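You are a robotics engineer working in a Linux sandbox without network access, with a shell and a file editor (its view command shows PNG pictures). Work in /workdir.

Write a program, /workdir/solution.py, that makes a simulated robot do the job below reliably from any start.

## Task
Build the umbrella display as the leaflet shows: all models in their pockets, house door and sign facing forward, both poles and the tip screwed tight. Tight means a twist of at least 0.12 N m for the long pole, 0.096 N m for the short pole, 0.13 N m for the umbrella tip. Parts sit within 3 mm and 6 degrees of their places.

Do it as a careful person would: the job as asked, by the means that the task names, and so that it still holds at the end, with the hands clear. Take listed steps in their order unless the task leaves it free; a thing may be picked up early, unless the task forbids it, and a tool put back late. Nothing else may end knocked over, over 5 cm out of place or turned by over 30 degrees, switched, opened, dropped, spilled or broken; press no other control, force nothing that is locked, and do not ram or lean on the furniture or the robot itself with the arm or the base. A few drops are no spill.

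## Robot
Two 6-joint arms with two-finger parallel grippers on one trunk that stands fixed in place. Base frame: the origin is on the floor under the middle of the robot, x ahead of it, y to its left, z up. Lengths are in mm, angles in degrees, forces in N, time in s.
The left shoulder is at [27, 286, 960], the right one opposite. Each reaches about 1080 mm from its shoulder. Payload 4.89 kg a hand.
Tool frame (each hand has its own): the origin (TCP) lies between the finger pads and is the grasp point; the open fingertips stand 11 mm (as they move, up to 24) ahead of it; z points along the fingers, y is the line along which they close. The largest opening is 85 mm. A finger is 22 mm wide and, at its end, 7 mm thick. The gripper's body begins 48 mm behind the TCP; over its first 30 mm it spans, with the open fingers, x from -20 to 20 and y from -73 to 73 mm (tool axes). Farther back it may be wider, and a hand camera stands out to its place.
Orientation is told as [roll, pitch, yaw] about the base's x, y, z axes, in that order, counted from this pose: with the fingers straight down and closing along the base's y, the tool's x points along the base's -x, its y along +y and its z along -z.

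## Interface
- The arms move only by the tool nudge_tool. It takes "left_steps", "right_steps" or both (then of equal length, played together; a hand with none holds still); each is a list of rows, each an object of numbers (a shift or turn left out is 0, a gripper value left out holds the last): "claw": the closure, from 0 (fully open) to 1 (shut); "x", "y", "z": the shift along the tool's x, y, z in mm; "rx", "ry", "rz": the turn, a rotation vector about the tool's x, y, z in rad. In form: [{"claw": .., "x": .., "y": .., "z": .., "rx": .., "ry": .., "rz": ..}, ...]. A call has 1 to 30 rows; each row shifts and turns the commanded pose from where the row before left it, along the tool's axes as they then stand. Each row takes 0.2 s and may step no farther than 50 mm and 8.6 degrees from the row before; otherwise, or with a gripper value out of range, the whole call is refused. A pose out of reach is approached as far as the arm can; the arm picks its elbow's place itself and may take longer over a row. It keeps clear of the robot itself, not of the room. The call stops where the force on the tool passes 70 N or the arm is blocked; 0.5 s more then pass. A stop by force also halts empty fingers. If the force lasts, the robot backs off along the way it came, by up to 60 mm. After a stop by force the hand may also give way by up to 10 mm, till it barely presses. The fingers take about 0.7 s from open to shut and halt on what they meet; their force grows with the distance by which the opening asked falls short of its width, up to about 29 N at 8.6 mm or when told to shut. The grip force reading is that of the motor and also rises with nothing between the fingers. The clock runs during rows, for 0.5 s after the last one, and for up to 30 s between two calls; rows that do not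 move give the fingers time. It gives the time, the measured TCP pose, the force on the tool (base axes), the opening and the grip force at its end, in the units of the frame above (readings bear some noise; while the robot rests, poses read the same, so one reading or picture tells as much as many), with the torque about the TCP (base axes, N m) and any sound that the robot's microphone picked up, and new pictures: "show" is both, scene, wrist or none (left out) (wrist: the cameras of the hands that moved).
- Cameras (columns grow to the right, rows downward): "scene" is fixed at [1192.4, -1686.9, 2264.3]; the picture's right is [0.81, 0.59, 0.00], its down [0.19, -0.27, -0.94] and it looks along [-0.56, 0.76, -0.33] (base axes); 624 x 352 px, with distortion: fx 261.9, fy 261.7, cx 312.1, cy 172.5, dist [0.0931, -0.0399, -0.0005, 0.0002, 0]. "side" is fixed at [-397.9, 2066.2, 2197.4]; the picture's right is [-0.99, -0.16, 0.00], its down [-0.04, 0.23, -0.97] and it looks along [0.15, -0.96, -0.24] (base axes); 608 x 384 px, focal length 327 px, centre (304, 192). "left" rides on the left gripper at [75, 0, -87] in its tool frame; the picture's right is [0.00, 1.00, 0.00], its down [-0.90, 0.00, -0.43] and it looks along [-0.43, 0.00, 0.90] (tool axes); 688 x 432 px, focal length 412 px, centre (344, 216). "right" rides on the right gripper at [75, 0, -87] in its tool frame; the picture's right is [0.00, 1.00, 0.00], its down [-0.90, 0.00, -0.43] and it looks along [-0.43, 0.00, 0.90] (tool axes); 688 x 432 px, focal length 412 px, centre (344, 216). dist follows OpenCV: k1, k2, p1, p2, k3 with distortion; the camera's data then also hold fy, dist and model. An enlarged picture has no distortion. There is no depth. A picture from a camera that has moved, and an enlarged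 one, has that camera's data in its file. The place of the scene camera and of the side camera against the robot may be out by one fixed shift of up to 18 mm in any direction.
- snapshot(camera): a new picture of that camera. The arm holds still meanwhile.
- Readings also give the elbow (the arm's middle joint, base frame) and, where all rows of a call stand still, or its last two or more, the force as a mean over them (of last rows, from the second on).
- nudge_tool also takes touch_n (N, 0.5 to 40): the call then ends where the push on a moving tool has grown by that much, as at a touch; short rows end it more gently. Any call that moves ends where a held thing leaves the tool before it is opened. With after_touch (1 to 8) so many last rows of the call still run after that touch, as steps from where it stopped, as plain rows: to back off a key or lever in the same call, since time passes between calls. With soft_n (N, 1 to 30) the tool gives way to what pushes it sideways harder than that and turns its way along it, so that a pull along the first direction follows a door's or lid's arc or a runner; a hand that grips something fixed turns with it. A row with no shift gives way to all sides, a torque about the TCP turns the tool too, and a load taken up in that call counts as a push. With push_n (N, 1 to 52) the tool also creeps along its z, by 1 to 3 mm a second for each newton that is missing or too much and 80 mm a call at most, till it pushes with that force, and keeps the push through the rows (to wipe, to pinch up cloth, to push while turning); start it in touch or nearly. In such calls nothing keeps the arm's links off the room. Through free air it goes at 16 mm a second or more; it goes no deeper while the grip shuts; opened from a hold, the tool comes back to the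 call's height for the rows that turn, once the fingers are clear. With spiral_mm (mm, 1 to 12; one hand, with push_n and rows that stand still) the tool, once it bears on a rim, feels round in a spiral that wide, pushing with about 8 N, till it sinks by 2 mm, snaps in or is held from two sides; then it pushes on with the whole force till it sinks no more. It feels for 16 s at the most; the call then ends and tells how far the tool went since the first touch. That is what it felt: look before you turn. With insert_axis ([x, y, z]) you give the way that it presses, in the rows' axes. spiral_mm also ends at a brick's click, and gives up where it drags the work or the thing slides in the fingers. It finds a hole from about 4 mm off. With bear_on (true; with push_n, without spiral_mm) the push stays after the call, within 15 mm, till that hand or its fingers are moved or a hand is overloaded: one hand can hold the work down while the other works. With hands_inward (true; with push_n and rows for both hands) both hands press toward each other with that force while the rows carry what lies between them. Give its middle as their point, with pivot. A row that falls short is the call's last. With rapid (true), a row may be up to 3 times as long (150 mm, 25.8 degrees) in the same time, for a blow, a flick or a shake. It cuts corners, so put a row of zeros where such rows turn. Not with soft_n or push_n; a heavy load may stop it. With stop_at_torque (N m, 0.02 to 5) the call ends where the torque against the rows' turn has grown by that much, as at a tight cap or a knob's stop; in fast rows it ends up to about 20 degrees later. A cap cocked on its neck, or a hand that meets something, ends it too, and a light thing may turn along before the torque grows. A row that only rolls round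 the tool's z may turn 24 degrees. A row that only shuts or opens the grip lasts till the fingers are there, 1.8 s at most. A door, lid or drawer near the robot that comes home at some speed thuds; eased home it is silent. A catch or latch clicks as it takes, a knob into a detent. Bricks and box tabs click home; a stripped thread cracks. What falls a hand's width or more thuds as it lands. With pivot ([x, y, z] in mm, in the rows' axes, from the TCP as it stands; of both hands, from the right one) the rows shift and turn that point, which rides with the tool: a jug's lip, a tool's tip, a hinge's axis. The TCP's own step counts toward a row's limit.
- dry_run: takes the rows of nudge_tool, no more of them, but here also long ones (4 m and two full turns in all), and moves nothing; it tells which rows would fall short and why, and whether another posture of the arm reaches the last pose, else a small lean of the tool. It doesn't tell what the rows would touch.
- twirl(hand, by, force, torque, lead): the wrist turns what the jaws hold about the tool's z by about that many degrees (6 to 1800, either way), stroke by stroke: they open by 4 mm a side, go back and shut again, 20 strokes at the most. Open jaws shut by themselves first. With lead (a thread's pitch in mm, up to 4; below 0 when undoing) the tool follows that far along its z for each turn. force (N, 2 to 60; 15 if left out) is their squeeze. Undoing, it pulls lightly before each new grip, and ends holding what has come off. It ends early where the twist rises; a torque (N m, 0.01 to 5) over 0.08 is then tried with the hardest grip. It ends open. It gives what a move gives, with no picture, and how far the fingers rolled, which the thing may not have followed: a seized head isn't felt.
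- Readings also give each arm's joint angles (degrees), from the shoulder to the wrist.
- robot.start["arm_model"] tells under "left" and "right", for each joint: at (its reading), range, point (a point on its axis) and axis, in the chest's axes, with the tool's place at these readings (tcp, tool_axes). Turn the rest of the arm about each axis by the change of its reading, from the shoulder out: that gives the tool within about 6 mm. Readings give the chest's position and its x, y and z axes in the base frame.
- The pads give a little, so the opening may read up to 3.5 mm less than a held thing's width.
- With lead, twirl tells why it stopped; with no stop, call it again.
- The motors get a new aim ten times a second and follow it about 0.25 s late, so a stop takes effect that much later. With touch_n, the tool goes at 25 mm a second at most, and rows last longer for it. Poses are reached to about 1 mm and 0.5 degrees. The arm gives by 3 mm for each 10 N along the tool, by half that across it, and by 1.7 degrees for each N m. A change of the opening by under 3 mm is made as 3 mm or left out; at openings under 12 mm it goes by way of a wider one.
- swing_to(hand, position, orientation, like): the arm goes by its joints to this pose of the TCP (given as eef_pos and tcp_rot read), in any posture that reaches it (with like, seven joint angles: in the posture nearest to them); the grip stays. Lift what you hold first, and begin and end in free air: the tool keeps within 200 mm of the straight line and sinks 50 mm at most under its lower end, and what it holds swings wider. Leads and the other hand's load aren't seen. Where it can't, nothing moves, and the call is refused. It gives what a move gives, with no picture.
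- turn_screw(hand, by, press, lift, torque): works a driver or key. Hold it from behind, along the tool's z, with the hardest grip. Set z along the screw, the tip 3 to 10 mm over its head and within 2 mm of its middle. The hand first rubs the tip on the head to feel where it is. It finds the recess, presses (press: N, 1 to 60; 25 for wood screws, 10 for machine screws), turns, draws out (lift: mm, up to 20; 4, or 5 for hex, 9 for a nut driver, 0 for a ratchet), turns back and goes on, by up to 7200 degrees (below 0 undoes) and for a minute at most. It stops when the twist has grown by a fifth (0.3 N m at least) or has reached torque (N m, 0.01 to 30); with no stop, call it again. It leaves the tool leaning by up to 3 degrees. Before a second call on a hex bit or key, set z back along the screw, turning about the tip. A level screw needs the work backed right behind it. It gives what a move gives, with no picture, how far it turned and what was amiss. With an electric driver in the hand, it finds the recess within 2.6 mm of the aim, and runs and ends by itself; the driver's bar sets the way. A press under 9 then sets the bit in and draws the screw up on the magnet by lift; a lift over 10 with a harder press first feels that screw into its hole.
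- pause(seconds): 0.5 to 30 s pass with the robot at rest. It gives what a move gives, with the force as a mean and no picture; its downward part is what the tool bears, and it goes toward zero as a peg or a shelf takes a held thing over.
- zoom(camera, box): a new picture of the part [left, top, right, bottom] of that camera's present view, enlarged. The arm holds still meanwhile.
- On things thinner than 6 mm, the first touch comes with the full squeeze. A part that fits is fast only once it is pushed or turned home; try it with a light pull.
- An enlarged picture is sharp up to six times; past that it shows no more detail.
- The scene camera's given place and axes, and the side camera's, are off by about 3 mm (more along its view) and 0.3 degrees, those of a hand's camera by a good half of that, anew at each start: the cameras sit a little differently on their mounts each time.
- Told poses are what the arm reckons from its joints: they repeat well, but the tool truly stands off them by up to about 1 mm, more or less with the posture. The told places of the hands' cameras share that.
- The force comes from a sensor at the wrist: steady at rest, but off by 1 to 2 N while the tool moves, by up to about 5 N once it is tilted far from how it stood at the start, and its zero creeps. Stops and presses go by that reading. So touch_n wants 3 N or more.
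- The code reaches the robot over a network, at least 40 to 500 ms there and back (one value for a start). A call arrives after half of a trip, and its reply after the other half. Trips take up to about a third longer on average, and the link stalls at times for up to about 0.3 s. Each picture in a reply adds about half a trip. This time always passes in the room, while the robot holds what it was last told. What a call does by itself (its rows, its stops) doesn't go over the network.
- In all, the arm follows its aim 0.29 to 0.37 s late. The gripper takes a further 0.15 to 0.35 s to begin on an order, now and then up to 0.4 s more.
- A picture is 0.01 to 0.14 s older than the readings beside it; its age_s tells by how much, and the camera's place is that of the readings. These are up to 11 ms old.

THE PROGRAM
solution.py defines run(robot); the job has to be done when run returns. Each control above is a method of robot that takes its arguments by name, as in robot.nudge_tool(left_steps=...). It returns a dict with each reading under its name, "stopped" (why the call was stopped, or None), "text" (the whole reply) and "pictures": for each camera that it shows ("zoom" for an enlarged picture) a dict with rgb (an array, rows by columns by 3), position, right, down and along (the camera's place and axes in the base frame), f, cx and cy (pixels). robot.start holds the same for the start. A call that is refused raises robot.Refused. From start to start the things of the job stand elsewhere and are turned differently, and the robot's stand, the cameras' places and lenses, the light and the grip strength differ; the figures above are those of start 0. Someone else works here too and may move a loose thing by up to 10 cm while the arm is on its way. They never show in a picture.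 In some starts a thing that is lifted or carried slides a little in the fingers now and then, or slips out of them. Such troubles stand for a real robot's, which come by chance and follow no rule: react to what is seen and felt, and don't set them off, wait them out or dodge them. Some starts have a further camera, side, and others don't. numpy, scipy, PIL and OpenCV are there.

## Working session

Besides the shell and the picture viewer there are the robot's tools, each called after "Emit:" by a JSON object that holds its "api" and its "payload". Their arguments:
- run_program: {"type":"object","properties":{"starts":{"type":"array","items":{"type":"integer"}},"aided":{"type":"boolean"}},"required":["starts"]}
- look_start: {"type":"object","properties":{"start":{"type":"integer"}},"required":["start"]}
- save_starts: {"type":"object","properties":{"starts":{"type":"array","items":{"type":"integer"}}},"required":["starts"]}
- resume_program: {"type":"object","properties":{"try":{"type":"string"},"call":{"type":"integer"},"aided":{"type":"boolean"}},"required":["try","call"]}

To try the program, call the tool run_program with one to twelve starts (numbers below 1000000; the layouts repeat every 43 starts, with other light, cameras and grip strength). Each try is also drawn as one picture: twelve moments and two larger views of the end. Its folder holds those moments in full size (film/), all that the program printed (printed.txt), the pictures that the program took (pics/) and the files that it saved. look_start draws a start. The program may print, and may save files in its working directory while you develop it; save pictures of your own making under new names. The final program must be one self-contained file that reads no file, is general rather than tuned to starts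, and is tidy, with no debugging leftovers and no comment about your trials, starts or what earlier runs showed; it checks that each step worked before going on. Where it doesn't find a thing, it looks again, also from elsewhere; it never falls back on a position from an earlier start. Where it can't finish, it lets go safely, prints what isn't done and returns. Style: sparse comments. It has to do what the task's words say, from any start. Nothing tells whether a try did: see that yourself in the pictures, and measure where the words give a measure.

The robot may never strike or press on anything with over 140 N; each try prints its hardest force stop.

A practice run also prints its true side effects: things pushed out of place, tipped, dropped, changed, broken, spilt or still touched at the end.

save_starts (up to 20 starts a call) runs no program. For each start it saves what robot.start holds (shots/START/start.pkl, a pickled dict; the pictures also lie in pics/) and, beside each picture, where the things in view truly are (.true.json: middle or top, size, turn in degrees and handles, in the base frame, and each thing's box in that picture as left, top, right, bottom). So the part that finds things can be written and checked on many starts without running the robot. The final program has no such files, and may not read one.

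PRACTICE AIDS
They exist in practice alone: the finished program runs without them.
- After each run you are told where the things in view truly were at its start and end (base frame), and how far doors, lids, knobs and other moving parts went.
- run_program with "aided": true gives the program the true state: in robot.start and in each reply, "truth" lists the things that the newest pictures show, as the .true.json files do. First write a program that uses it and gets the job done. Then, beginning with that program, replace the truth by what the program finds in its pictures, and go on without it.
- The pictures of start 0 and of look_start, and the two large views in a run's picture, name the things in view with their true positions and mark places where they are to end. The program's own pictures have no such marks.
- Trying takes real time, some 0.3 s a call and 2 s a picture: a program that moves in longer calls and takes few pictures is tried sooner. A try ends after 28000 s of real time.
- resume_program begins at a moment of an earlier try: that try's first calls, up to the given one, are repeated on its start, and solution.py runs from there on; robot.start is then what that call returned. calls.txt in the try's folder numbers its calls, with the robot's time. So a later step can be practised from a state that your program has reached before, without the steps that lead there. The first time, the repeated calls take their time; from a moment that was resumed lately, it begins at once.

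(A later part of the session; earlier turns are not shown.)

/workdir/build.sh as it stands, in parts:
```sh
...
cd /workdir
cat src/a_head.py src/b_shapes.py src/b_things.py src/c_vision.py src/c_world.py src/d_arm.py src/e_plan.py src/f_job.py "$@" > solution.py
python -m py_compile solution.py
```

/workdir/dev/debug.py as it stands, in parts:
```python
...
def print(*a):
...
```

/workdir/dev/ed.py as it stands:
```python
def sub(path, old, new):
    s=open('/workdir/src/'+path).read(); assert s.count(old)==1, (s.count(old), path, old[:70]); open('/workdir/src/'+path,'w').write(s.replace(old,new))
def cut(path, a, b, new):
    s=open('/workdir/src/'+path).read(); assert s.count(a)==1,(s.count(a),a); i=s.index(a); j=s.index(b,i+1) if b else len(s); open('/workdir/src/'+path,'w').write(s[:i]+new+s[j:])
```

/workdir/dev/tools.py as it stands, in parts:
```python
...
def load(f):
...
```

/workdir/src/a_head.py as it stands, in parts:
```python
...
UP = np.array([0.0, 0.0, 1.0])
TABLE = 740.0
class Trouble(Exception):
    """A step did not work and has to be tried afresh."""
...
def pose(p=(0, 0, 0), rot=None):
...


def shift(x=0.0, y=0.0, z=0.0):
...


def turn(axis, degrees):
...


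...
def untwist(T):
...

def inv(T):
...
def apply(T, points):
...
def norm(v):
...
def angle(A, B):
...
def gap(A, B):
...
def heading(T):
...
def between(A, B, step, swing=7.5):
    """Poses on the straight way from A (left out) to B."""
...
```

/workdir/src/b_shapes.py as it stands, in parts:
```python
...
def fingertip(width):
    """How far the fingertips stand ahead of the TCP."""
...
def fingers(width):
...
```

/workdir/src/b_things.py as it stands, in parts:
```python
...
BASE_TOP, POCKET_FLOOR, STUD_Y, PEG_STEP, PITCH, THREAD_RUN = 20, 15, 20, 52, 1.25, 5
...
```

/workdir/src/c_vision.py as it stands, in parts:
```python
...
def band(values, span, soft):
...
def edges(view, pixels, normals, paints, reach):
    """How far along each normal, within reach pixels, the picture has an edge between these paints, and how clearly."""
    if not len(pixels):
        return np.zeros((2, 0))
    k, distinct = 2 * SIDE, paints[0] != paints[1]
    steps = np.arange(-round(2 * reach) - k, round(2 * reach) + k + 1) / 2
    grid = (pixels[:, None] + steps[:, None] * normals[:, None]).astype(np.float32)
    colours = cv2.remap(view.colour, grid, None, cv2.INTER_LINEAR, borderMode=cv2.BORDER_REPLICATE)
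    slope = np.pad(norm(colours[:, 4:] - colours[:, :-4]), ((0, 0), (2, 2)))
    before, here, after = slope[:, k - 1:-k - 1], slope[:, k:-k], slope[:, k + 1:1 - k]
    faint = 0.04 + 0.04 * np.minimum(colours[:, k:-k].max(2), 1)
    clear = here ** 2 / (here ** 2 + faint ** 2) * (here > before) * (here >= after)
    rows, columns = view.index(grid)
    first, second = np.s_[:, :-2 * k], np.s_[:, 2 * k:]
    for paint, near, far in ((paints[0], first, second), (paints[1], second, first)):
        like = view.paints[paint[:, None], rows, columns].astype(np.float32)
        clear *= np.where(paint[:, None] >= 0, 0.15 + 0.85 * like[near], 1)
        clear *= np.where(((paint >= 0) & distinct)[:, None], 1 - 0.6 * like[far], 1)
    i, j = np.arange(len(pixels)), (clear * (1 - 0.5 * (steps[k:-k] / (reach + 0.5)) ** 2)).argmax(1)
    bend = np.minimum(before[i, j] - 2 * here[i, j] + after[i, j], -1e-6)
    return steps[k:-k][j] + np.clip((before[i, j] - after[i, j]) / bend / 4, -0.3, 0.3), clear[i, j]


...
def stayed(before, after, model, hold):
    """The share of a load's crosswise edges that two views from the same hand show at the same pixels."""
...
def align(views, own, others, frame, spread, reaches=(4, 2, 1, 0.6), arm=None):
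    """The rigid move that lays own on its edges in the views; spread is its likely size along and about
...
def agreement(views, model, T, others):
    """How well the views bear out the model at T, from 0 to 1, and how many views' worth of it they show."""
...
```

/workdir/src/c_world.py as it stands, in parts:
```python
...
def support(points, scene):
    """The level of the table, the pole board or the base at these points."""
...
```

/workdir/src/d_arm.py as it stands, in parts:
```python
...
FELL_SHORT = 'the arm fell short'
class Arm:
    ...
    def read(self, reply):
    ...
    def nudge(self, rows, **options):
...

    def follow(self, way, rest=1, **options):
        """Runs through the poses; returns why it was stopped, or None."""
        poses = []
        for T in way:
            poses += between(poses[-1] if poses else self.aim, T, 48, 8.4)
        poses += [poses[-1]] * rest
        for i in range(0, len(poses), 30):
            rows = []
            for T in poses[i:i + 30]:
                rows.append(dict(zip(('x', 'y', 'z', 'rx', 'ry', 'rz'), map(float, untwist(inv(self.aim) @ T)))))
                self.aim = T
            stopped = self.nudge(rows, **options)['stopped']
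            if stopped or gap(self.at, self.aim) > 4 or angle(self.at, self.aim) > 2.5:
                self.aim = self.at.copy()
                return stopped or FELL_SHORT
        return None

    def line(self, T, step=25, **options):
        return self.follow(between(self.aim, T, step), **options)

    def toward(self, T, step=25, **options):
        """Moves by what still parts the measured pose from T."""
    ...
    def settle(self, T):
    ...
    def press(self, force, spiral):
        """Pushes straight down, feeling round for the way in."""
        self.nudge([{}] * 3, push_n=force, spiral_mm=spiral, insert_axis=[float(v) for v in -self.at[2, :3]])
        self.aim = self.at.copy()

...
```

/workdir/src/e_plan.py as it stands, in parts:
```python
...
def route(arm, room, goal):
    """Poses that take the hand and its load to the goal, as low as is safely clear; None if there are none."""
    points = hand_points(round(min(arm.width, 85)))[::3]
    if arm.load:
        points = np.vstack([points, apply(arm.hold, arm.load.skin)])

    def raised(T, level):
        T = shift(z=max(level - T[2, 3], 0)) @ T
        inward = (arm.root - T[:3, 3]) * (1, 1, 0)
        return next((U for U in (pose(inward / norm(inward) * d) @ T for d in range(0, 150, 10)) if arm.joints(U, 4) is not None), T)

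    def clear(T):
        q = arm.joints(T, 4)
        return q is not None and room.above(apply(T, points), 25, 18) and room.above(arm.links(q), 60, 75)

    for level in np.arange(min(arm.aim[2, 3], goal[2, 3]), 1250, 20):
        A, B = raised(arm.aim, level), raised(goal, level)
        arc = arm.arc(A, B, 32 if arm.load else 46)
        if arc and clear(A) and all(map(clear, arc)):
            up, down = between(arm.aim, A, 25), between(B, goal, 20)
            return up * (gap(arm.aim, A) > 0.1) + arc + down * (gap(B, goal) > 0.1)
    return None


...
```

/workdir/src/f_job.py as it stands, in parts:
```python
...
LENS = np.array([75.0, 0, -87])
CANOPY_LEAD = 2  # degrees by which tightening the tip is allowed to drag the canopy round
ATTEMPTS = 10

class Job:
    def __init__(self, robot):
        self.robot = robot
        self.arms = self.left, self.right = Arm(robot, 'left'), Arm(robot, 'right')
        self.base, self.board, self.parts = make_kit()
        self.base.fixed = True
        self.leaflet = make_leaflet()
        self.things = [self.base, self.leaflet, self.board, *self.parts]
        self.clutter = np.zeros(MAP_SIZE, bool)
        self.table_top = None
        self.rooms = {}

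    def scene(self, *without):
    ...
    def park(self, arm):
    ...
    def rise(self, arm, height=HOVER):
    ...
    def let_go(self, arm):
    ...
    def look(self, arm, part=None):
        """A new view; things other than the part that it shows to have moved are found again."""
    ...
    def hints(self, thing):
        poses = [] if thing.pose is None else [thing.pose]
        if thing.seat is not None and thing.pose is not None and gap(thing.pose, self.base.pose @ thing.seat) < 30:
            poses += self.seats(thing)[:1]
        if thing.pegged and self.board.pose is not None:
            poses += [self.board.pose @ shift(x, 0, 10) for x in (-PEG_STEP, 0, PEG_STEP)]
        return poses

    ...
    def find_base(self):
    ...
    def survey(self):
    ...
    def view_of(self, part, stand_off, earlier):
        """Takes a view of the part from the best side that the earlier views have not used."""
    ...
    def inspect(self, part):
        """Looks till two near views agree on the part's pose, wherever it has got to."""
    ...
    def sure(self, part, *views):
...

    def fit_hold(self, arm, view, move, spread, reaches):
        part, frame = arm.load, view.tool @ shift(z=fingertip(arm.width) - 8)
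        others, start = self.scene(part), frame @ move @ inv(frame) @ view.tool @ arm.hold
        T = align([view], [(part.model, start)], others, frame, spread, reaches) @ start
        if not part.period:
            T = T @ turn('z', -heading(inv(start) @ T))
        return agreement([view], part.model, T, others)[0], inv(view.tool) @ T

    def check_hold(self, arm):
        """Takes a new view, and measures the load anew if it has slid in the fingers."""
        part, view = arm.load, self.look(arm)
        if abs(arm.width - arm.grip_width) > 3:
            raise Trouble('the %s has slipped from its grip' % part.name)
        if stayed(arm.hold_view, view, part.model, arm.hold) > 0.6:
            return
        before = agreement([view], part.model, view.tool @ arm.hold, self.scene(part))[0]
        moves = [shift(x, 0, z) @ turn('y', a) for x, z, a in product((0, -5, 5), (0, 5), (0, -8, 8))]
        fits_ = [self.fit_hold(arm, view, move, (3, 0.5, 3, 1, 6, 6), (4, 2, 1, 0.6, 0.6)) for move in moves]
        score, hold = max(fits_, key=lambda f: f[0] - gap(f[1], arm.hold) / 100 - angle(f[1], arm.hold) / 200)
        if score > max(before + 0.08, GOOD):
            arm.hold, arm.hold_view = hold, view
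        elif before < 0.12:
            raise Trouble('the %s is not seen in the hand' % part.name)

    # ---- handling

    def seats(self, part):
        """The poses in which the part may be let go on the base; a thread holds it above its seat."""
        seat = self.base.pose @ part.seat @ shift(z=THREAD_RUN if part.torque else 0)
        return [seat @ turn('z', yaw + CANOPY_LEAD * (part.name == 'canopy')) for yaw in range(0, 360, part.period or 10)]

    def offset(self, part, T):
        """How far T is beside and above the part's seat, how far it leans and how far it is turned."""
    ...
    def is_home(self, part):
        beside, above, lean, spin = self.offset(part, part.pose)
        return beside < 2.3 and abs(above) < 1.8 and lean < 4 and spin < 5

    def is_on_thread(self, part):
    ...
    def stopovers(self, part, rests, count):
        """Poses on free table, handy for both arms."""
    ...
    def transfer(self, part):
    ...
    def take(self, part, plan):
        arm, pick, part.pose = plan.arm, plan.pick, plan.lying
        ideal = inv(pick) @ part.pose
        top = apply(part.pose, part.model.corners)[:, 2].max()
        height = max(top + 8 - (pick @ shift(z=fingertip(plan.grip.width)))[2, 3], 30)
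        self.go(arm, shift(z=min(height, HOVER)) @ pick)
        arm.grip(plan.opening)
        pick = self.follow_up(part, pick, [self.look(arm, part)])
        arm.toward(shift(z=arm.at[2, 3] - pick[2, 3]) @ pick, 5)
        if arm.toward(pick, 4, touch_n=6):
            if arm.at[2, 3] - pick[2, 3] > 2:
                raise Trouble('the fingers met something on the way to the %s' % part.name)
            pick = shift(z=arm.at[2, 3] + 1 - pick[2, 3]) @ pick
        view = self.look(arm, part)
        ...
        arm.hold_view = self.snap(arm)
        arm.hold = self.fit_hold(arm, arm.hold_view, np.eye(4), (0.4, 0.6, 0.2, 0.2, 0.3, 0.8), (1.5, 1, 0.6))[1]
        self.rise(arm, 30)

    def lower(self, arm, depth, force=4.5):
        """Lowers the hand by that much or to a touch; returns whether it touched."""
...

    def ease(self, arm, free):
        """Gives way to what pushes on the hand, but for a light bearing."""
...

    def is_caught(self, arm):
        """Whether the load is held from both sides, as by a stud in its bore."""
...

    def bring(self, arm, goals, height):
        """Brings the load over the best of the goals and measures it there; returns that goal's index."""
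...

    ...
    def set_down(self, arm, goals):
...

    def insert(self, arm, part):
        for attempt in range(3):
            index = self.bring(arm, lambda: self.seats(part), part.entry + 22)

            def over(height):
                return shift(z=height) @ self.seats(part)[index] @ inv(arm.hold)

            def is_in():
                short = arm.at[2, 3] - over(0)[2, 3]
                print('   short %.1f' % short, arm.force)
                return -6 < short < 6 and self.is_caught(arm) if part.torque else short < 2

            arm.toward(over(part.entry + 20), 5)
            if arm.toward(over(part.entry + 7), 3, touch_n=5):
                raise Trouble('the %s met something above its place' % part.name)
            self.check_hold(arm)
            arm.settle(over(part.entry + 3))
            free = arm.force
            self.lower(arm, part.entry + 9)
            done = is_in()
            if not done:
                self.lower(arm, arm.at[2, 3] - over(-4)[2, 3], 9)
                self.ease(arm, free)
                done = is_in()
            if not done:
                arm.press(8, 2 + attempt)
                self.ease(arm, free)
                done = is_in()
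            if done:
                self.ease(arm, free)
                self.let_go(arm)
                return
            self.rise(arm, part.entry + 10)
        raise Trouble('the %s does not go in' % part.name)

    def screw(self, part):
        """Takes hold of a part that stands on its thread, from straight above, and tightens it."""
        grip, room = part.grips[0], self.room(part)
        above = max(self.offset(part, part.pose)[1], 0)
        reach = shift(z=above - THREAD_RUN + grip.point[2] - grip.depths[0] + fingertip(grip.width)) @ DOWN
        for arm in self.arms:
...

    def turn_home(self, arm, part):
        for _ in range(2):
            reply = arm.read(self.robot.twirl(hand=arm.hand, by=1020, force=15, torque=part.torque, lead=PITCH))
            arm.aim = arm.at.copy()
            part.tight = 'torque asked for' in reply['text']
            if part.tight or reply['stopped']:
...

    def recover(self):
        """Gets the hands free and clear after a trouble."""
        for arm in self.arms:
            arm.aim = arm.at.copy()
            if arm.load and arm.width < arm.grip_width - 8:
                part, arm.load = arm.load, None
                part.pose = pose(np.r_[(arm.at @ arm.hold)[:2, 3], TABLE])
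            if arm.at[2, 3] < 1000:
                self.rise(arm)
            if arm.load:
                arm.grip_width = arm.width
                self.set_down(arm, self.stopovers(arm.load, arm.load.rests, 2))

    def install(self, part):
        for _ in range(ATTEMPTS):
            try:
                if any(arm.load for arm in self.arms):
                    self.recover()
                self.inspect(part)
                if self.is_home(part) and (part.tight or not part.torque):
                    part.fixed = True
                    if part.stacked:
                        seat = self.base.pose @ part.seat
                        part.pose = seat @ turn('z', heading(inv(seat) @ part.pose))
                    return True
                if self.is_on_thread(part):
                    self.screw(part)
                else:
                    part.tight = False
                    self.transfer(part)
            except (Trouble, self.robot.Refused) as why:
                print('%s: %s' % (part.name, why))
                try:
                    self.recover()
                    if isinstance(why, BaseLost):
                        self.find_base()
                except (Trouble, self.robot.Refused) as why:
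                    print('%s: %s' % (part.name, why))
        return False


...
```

```bash
cd /workdir && python - <<'E'
exec(open('dev/ed.py').read())
sub('c_vision.py',"""        clear *= np.where(paint[:, None] >= 0, 0.15 + 0.85 * like[near], 1)
""","""        clear *= np.where(paint[:, None] >= 0, np.maximum(0.15 + 0.85 * like, dark)[near], 1)
""")
sub('c_vision.py',"""    first, second = np.s_""","""    dark = 0.7 * band(colours.max(2), (-9, 0.25), 0.15)
    first, second = np.s_""")
cut('d_arm.py','    def follow(','    def line(','''    def resync(self):
        """Takes up the commanded pose again after a move that ended elsewhere."""
        self.aim = pose(self.at[:3, 3], (self.aim if angle(self.at, self.aim) < 0.8 else self.at)[:3, :3])

    def follow(self, way, rest=1, **options):
        """Runs through the poses; returns why it was stopped, or None."""
        poses = []
        for T in way:
            poses += between(poses[-1] if poses else self.aim, T, 48, 8.4)
        poses += [poses[-1]] * rest
        for i in range(0, len(poses), 30):
            rows, start = [], self.aim
            for T in poses[i:i + 30]:
                rows.append(dict(zip(('x', 'y', 'z', 'rx', 'ry', 'rz'), map(float, untwist(inv(self.aim) @ T)))))
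                self.aim = T
            stopped = self.nudge(rows, **options)['stopped']
            if gap(self.at, self.aim) > 5 + gap(start, self.aim) / 60 or angle(self.at, self.aim) > 2.5:
                stopped = stopped or FELL_SHORT
            if stopped or gap(self.at, self.aim) > 2 and gap(start, self.aim) > 20:
                self.resync()
            if stopped:
                return stopped
        return None

''')
sub('d_arm.py',"""-self.at[2, :3]])
        self.aim = self.at.copy()""","""-self.at[2, :3]])
        self.resync()""")
sub('e_plan.py',"""    for level in np.arange(min(arm.aim[2, 3], goal[2, 3]), 1250, 20):
""","""    lowest = min(arm.aim[2, 3], goal[2, 3])
    for level in np.arange(lowest if arm.load else max(lowest, TABLE + 125), 1250, 10 if arm.load else 20):
""")
sub('f_job.py',"""        if thing.seat is not None and thing.pose is not None and gap(thing.pose, self.base.pose @ thing.seat) < 30:
            poses += self.seats(thing)[:1]
""","""        if thing is self.current:
            poses += self.seats(thing)[:1]
""")
sub('f_job.py',"        self.table_top = None\n","        self.table_top = self.current = None\n")
cut('f_job.py','    def fit_hold(','    # ---- handling','''    def fit_hold(self, arm, view, move, spread, reaches):
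        """Agreement and hold that fit the view, from the present hold moved about the pads; z is up."""
        part, across = arm.load, view.tool[:3, Y]
        ahead = np.cross(across, UP) / norm(np.cross(across, UP))
        frame = pose(apply(view.tool, (0, 0, fingertip(arm.width) - 8)), np.column_stack([ahead, across, np.cross(ahead, across)]))
        others, start = self.scene(part), frame @ move @ inv(frame) @ view.tool @ arm.hold
        T = align([view], [(part.model, start)], others, frame, spread, reaches) @ start
        if not part.period:
            T = T @ turn('z', -heading(inv(start) @ T))
        return agreement([view], part.model, T, others)[0], inv(view.tool) @ T

    def check_hold(self, arm):
        """Takes a new view, and measures the load anew if it has slid in the fingers."""
        part, view = arm.load, self.look(arm)
        if abs(arm.width - arm.grip_width) > 3:
            raise Trouble('the %s has slipped from its grip' % part.name)
        if stayed(arm.hold_view, view, part.model, arm.hold) > 0.6:
            return
        before = agreement([view], part.model, view.tool @ arm.hold, self.scene(part))[0]
        moves = [shift(z=z) @ turn('y', a) for z, a in product((0, -4, -8, 4), (0, -7, 7))]
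        trials = [self.fit_hold(arm, view, move, (0.12, 0.4, 3, 0.5, 2, 5), (4, 2, 1, 0.6, 0.6)) for move in moves]
        score, hold = max(trials, key=lambda t: t[0] - gap(t[1], arm.hold) / 100 - angle(t[1], arm.hold) / 100)
        if score > max(before + 0.1 + angle(hold, arm.hold) / 100, 0.4):
            arm.hold, arm.hold_view = hold, view
        elif before < 0.08:
            raise Trouble('the %s is not seen in the hand' % part.name)

''')
sub('f_job.py',"(0.4, 0.6, 0.2, 0.2, 0.3, 0.8), (1.5, 1, 0.6))[1]","(1, 0.8, 0.12, 0.2, 0.3, 1), (2.5, 1.5, 0.8, 0.6))[1]")
cut('f_job.py','    def lower(','    def ease(','''    def lower(self, arm, depth, force=4, step=1.2):
        """Lowers the hand by that much or to a touch; returns whether it touched."""
        return arm.line(shift(z=-depth) @ arm.aim, step, touch_n=force)

''')
cut('f_job.py','    def is_caught(','    def bring(','''    def is_caught(self, arm, free):
        """Whether the load is held from both sides, as by a stud in its bore."""
        middle, pushes = arm.aim, []
        for side in (1, -1):
            arm.line(middle @ shift(y=2 * side), 1, rest=3)
            pushes.append((free - arm.force) @ middle[:3, Y] * side)
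        arm.line(middle, 1)
        print('   wiggle', np.round(pushes, 1))
        return min(pushes) > 1 and sum(pushes) > 3.5

''')
cut('f_job.py','    def insert(','    def screw(','''    def insert(self, arm, part):
        """Sets the load into its place, feeling along the line of sight, where one camera is least sure."""
        index = self.bring(arm, lambda: self.seats(part), part.entry + 22)

        def over(height):
            return shift(z=height) @ self.seats(part)[index] @ inv(arm.hold)

        arm.toward(over(part.entry + 20), 5)
        sight = (over(0)[:3, 3] - apply(over(0), LENS)) * (1, 1, 0)
        for along in (0, 1.6, -1.6, 3.2, -3.2, 4.8, -4.8):
            aside = pose(sight / norm(sight) * along)
            if arm.toward(aside @ over(part.entry + 7), 3, touch_n=5):
                raise Trouble('the %s met something above its place' % part.name)
            self.check_hold(arm)
            arm.settle(aside @ over(part.entry + 3))
            free = arm.force
            if self.sink(arm, part, lambda: arm.at[2, 3] - over(0)[2, 3], free):
                self.ease(arm, free)
                if part.stacked and part.period:
                    self.true_up(arm, self.seats(part)[index])
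                self.let_go(arm)
                return
            arm.line(shift(z=over(part.entry + 6)[2, 3] - arm.at[2, 3]) @ arm.aim, 3)
        raise Trouble('the %s does not go in' % part.name)

    def sink(self, arm, part, short, free):
        """Lowers the load from just above its place; returns whether it went in."""
        if part.torque:
            touched = self.lower(arm, short() + 5, 3, 0.5)
            self.ease(arm, free)
            print('   short %.1f' % short(), touched is not None, arm.force - free)
            return self.is_caught(arm, free)
        self.lower(arm, short() + 6)
        print('   short %.1f' % short(), arm.force - free)
        if short() > 2:
            self.lower(arm, short() + 4, 9)
            self.ease(arm, free)
            print('   short %.1f' % short(), arm.force - free)
        if 2 < short() < part.entry - 4:
            arm.press(8, 2)
            self.ease(arm, free)
            print('   short %.1f' % short(), arm.force - free)
        return short() < 2 or part.entry - short() > 7

    def true_up(self, arm, goal):
        """Turns the load about its stud to face as the goal does."""
        self.check_hold(arm)
        T = arm.at @ arm.hold
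        error = heading(inv(T) @ goal)
        if abs(error) > 1.2:
            arm.toward(T @ turn('z', error) @ inv(arm.hold))

''')
sub('f_job.py',"""            reply = arm.read(self.robot.twirl(hand=arm.hand, by=1020, force=15, torque=part.torque, lead=PITCH))
            arm.aim = arm.at.copy()
""","""            reply = arm.read(self.robot.twirl(hand=arm.hand, by=1020, force=15, torque=part.torque, lead=PITCH))
            arm.aim = arm.at.copy()
""")
sub('f_job.py',"return beside < 2.3 and abs(above) < 1.8 and lean < 4 and spin < 5","return beside < 2.3 and -3 < above < 2 and lean < 4 and spin < 5")
cut('f_job.py','    def recover(',None,'''    def recover(self):
        """Gets the hands free and clear after a trouble."""
        for arm in self.arms:
            arm.resync()
            if arm.load and arm.width < arm.grip_width - 8:
                part, arm.load = arm.load, None
                part.pose = arm.at @ arm.hold
                if gap(part.pose, self.seats(part)[0]) > 15:
                    part.pose = shift(*part.pose[:2, 3], support(part.pose[:3, 3], self.scene(part)))
            if arm.at[2, 3] < 1000:
                self.rise(arm)
            if arm.load:
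                arm.grip_width = arm.width
                self.set_down(arm, self.stopovers(arm.load, arm.load.rests, 2))

    def advance(self, part):
        """Looks at the part and takes the next step that it needs."""
        self.inspect(part)
        if self.is_home(part) and (part.tight or not part.torque):
            part.fixed = True
            if part.stacked:
                seat = self.base.pose @ part.seat
                part.pose = seat @ turn('z', heading(inv(seat) @ part.pose))
        elif self.is_on_thread(part):
            self.screw(part)
        else:
            part.tight = False
            self.transfer(part)

    def install(self, part):
        self.current, trouble, patience = part, None, ATTEMPTS
        while patience > 0 and not part.fixed:
            patience -= 1
            try:
                if trouble:
                    self.recover()
                if isinstance(trouble, BaseLost):
                    self.find_base()
                trouble = None
                self.advance(part)
            except (Trouble, self.robot.Refused) as why:
                print('%s: %s' % (part.name, why))
                trouble = why
                patience -= 5 * (part.pose is None and not any(arm.load for arm in self.arms))
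        if trouble:
            self.recover()
        return part.fixed

    def review(self):
        """Looks at the display from three sides; a part not seen in its place no longer counts as done."""
        views = []
        for _ in range(3):
            views.append(self.view_of(self.base, 200, views))
        for part in self.parts:
            if part.fixed:
                score, shown = agreement(views, part.model, part.pose, self.scene(part))
                print('   review', part.name, '%.2f %.1f' % (score, shown))
                part.fixed = shown < 0.5 or score > 0.2

    def build(self):
        """The leaflet's steps in order; the models are checked once more before the canopy covers them."""
        self.survey()
        *open_steps, canopy, tip = self.parts
        for round_ in range(2):
            for part in open_steps:
                if not self.install(part) and part.stacked:
                    return
            if round_ == 0:
                self.review()
        if self.install(canopy) and self.install(tip):
            self.review()

    def retire(self):
        self.recover()
        for arm in self.arms:
            self.park(arm)


def run(robot):
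    job = Job(robot)
    for step in (job.build, job.retire):
        try:
            step()
        except (Trouble, robot.Refused) as why:
            print('Stopped:', why)
    missing = [part.name for part in job.parts if not part.fixed]
    print('Not done: ' + ', '.join(missing) if missing else 'The display is built.')
''')
sub('f_job.py',"ATTEMPTS = 10","ATTEMPTS = 16")
E
./build.sh dev/debug.py
```

```text
(no output)
```

Emit:
{"api": "run_program", "payload": {"starts": [1,2,4,5,6,7], "aided": true}}

```text
start 1: the program ran to its end; ended at 1556 s after 578 calls; force stops 0; side effects: none; picture: runs/021_start1/film.png
truly, at the start (base frame, mm): display house middle [609.0, 105.0, 763.0], turned 81.0 degrees; display boat middle [590.0, -33.0, 755.0], turned -162.0 degrees; display car middle [686.0, -97.0, 755.0], turned 104.0 degrees; display sign middle [581.0, 419.0, 760.0], turned 118.0 degrees; foot ring middle [607.0, 196.0, 745.0], turned -34.0 degrees; umbrella canopy middle [776.0, 376.0, 768.0], turned -97.0 degrees; long pole middle [865.0, -107.0, 789.0], turned -92.0 degrees; short pole middle [867.0, -55.0, 788.0], turned -92.0 degrees; umbrella tip middle [710.0, 27.0, 749.0], turned 19.0 degrees; display base middle [770.0, 155.0, 759.0], turned -90.0 degrees
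truly, at the end (base frame, mm): display house middle [802.0, 209.0, 777.0], turned -90.0 degrees; display boat middle [804.0, 104.0, 769.0], turned -90.0 degrees; display car middle [744.0, 155.0, 769.0], turned -90.0 degrees; display sign middle [701.0, 156.0, 774.0], turned -90.0 degrees; foot ring middle [789.0, 156.0, 765.0], turned -74.0 degrees; umbrella canopy middle [790.0, 156.0, 879.0], turned -92.0 degrees; umbrella tip middle [790.0, 156.0, 923.0], turned 135.0 degrees; driving monitor middle [695.0, 630.0, 768.0], turned -90.0 degrees
The display is built.

start 2: the program ran to its end; ended at 1289 s after 446 calls; force stops 0; side effects: none; picture: runs/021_start2/film.png
truly, at the start (base frame, mm): display house middle [439.0, -112.0, 763.0], turned -123.0 degrees; display boat middle [455.0, -220.0, 755.0], turned -19.0 degrees; display car middle [609.0, 102.0, 755.0], turned -124.0 degrees; display sign middle [667.0, 169.0, 760.0], turned 114.0 degrees; foot ring middle [780.0, 277.0, 745.0], turned 155.0 degrees; umbrella canopy middle [890.0, 93.0, 768.0], turned -123.0 degrees; long pole middle [595.0, -306.0, 789.0], turned -119.0 degrees; short pole middle [621.0, -260.0, 788.0], turned -119.0 degrees; umbrella tip middle [545.0, -211.0, 749.0], turned 147.0 degrees; pole board middle [621.0, -260.0, 753.0], turned -119.0 degrees; leaflet middle [845.0, -300.0, 873.0], turned -139.0 degrees; display base middle [689.0, -46.0, 759.0], turned -135.0 degrees
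truly, at the end (base frame, mm): display house middle [750.0, -31.0, 777.0], turned -135.0 degrees; display boat middle [677.0, -106.0, 769.0], turned -135.0 degrees; display car middle [672.0, -28.0, 769.0], turned -135.0 degrees; display sign middle [641.0, 3.0, 774.0], turned -135.0 degrees; foot ring middle [704.0, -60.0, 765.0], turned 152.0 degrees; umbrella canopy middle [703.0, -61.0, 880.0], turned -135.0 degrees; umbrella tip middle [704.0, -60.0, 923.0], turned 145.0 degrees
The display is built.

start 4: the program ran to its end; ended at 1312 s after 526 calls; force stops 0; side effects: none; picture: runs/021_start4/film.png
truly, at the start (base frame, mm): display house middle [853.0, -20.0, 763.0], turned -100.0 degrees; display boat middle [662.0, -37.0, 755.0], turned -19.0 degrees; display car middle [577.0, -69.0, 755.0], turned 93.0 degrees; display sign middle [563.0, 248.0, 760.0], turned -118.0 degrees; foot ring middle [669.0, 424.0, 745.0], turned 114.0 degrees; umbrella canopy middle [794.0, 372.0, 768.0], turned 95.0 degrees; long pole middle [790.0, -112.0, 789.0], turned -90.0 degrees; short pole middle [790.0, -60.0, 788.0], turned -90.0 degrees; umbrella tip middle [889.0, -73.0, 755.0], turned 17.0 degrees; memory stick middle [675.0, 575.0, 773.0], turned -90.0 degrees; antenna middle [745.0, 575.0, 778.0], turned -90.0 degrees; plug-in holder middle [710.0, 608.0, 750.0], turned -90.0 degrees; driving monitor middle [645.0, 630.0, 768.0], turned -90.0 degrees; driving monitor middle [710.0, 630.0, 768.0], turned -90.0 degrees; driving monitor middle [775.0, 630.0, 768.0], turned -90.0 degrees; display base middle [720.0, 155.0, 759.0], turned -90.0 degrees
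truly, at the end (base frame, mm): display house middle [753.0, 209.0, 777.0], turned -90.0 degrees; display boat middle [755.0, 103.0, 769.0], turned -90.0 degrees; display car middle [695.0, 156.0, 769.0], turned -90.0 degrees; display sign middle [652.0, 155.0, 774.0], turned -90.0 degrees; umbrella canopy middle [741.0, 155.0, 879.0], turned 90.0 degrees; umbrella tip middle [741.0, 155.0, 923.0], turned -36.0 degrees; driving monitor middle [645.0, 630.0, 768.0], turned -90.0 degrees; memory stick middle [675.0, 575.0, 773.0], turned -90.0 degrees
The display is built.

start 5: the program ran to its end; ended at 870 s after 430 calls; force stops 0; side effects: none; picture: runs/021_start5/film.png
truly, at the start (base frame, mm): display house middle [590.0, 33.0, 763.0], turned -29.0 degrees; display boat middle [690.0, -74.0, 755.0], turned 129.0 degrees; display car middle [613.0, -65.0, 755.0], turned 72.0 degrees; display sign middle [678.0, 341.0, 760.0], turned 27.0 degrees; foot ring middle [627.0, 220.0, 745.0], turned 132.0 degrees; umbrella canopy middle [838.0, 337.0, 768.0], turned -177.0 degrees; long pole middle [894.0, -158.0, 789.0], turned -61.0 degrees; short pole middle [868.0, -113.0, 788.0], turned -61.0 degrees; umbrella tip middle [588.0, 114.0, 749.0], turned -152.0 degrees; pole board middle [868.0, -113.0, 753.0], turned -61.0 degrees; display base middle [770.0, 105.0, 759.0], turned -90.0 degrees
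truly, at the end (base frame, mm): display house middle [802.0, 159.0, 777.0], turned -90.0 degrees; display boat middle [804.0, 53.0, 769.0], turned -90.0 degrees; display car middle [744.0, 105.0, 769.0], turned -90.0 degrees; display sign middle [701.0, 105.0, 774.0], turned -90.0 degrees; foot ring middle [790.0, 105.0, 765.0], turned 92.0 degrees; umbrella canopy middle [838.0, 337.0, 768.0], turned -177.0 degrees; long pole middle [665.0, 1.0, 748.0], turned -102.0 degrees; driving monitor middle [695.0, 580.0, 768.0], turned -90.0 degrees
Not done: long pole, short pole, canopy, tip

start 6: the program ran to its end; ended at 1250 s after 504 calls; force stops 0; side effects: none; picture: runs/021_start6/film.png
truly, at the start (base frame, mm): display house middle [614.0, 243.0, 763.0], turned 170.0 degrees; display boat middle [581.0, 119.0, 755.0], turned 15.0 degrees; display car middle [674.0, 29.0, 755.0], turned 130.0 degrees; display sign middle [647.0, 509.0, 760.0], turned 150.0 degrees; foot ring middle [669.0, 374.0, 745.0], turned 27.0 degrees; umbrella canopy middle [845.0, 447.0, 768.0], turned -84.0 degrees; long pole middle [821.0, -58.0, 789.0], turned -111.0 degrees; short pole middle [840.0, -10.0, 788.0], turned -111.0 degrees; memory stick middle [725.0, 625.0, 773.0], turned -90.0 degrees; antenna middle [795.0, 625.0, 778.0], turned -90.0 degrees; display base middle [770.0, 205.0, 759.0], turned -90.0 degrees; driving monitor middle [695.0, 680.0, 768.0], turned -90.0 degrees; plug-in holder middle [760.0, 658.0, 750.0], turned -90.0 degrees; driving monitor middle [760.0, 680.0, 768.0], turned -90.0 degrees; driving monitor middle [825.0, 680.0, 768.0], turned -90.0 degrees; pole board middle [840.0, -10.0, 753.0], turned -111.0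 degrees
truly, at the end (base frame, mm): display house middle [802.0, 259.0, 777.0], turned -90.0 degrees; display boat middle [804.0, 153.0, 769.0], turned -90.0 degrees; display car middle [745.0, 205.0, 769.0], turned -90.0 degrees; display sign middle [701.0, 205.0, 774.0], turned -90.0 degrees; foot ring middle [791.0, 205.0, 765.0], turned -19.0 degrees; umbrella canopy middle [791.0, 205.0, 879.0], turned -92.0 degrees; umbrella tip middle [790.0, 205.0, 923.0], turned 135.0 degrees; driving monitor middle [695.0, 680.0, 768.0], turned -90.0 degrees
The display is built.

start 7: the program ran to its end; ended at 1300 s after 472 calls; force stops 0; side effects: none; picture: runs/021_start7/film.png
truly, at the start (base frame, mm): display house middle [595.0, -4.0, 763.0], turned 41.0 degrees; display boat middle [605.0, -138.0, 755.0], turned -146.0 degrees; display car middle [728.0, -72.0, 755.0], turned 113.0 degrees; display sign middle [586.0, 127.0, 760.0], turned 105.0 degrees; foot ring middle [930.0, 186.0, 745.0], turned -43.0 degrees; umbrella canopy middle [771.0, 348.0, 768.0], turned -168.0 degrees; long pole middle [905.0, -174.0, 789.0], turned -60.0 degrees; short pole middle [879.0, -129.0, 788.0], turned -60.0 degrees; umbrella tip middle [791.0, -135.0, 749.0], turned 167.0 degrees; display base middle [770.0, 105.0, 759.0], turned -90.0 degrees; pole board middle [879.0, -129.0, 753.0], turned -60.0 degrees; memory stick middle [725.0, 525.0, 773.0], turned -90.0 degrees
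truly, at the end (base frame, mm): display house middle [802.0, 158.0, 777.0], turned -90.0 degrees; display boat middle [804.0, 53.0, 769.0], turned -90.0 degrees; display car middle [744.0, 104.0, 769.0], turned -90.0 degrees; display sign middle [701.0, 104.0, 774.0], turned -90.0 degrees; foot ring middle [790.0, 105.0, 765.0], turned -83.0 degrees; umbrella canopy middle [790.0, 105.0, 879.0], turned 85.0 degrees; umbrella tip middle [790.0, 105.0, 923.0], turned 129.0 degrees; driving monitor middle [695.0, 580.0, 768.0], turned -90.0 degrees
The display is built.
```

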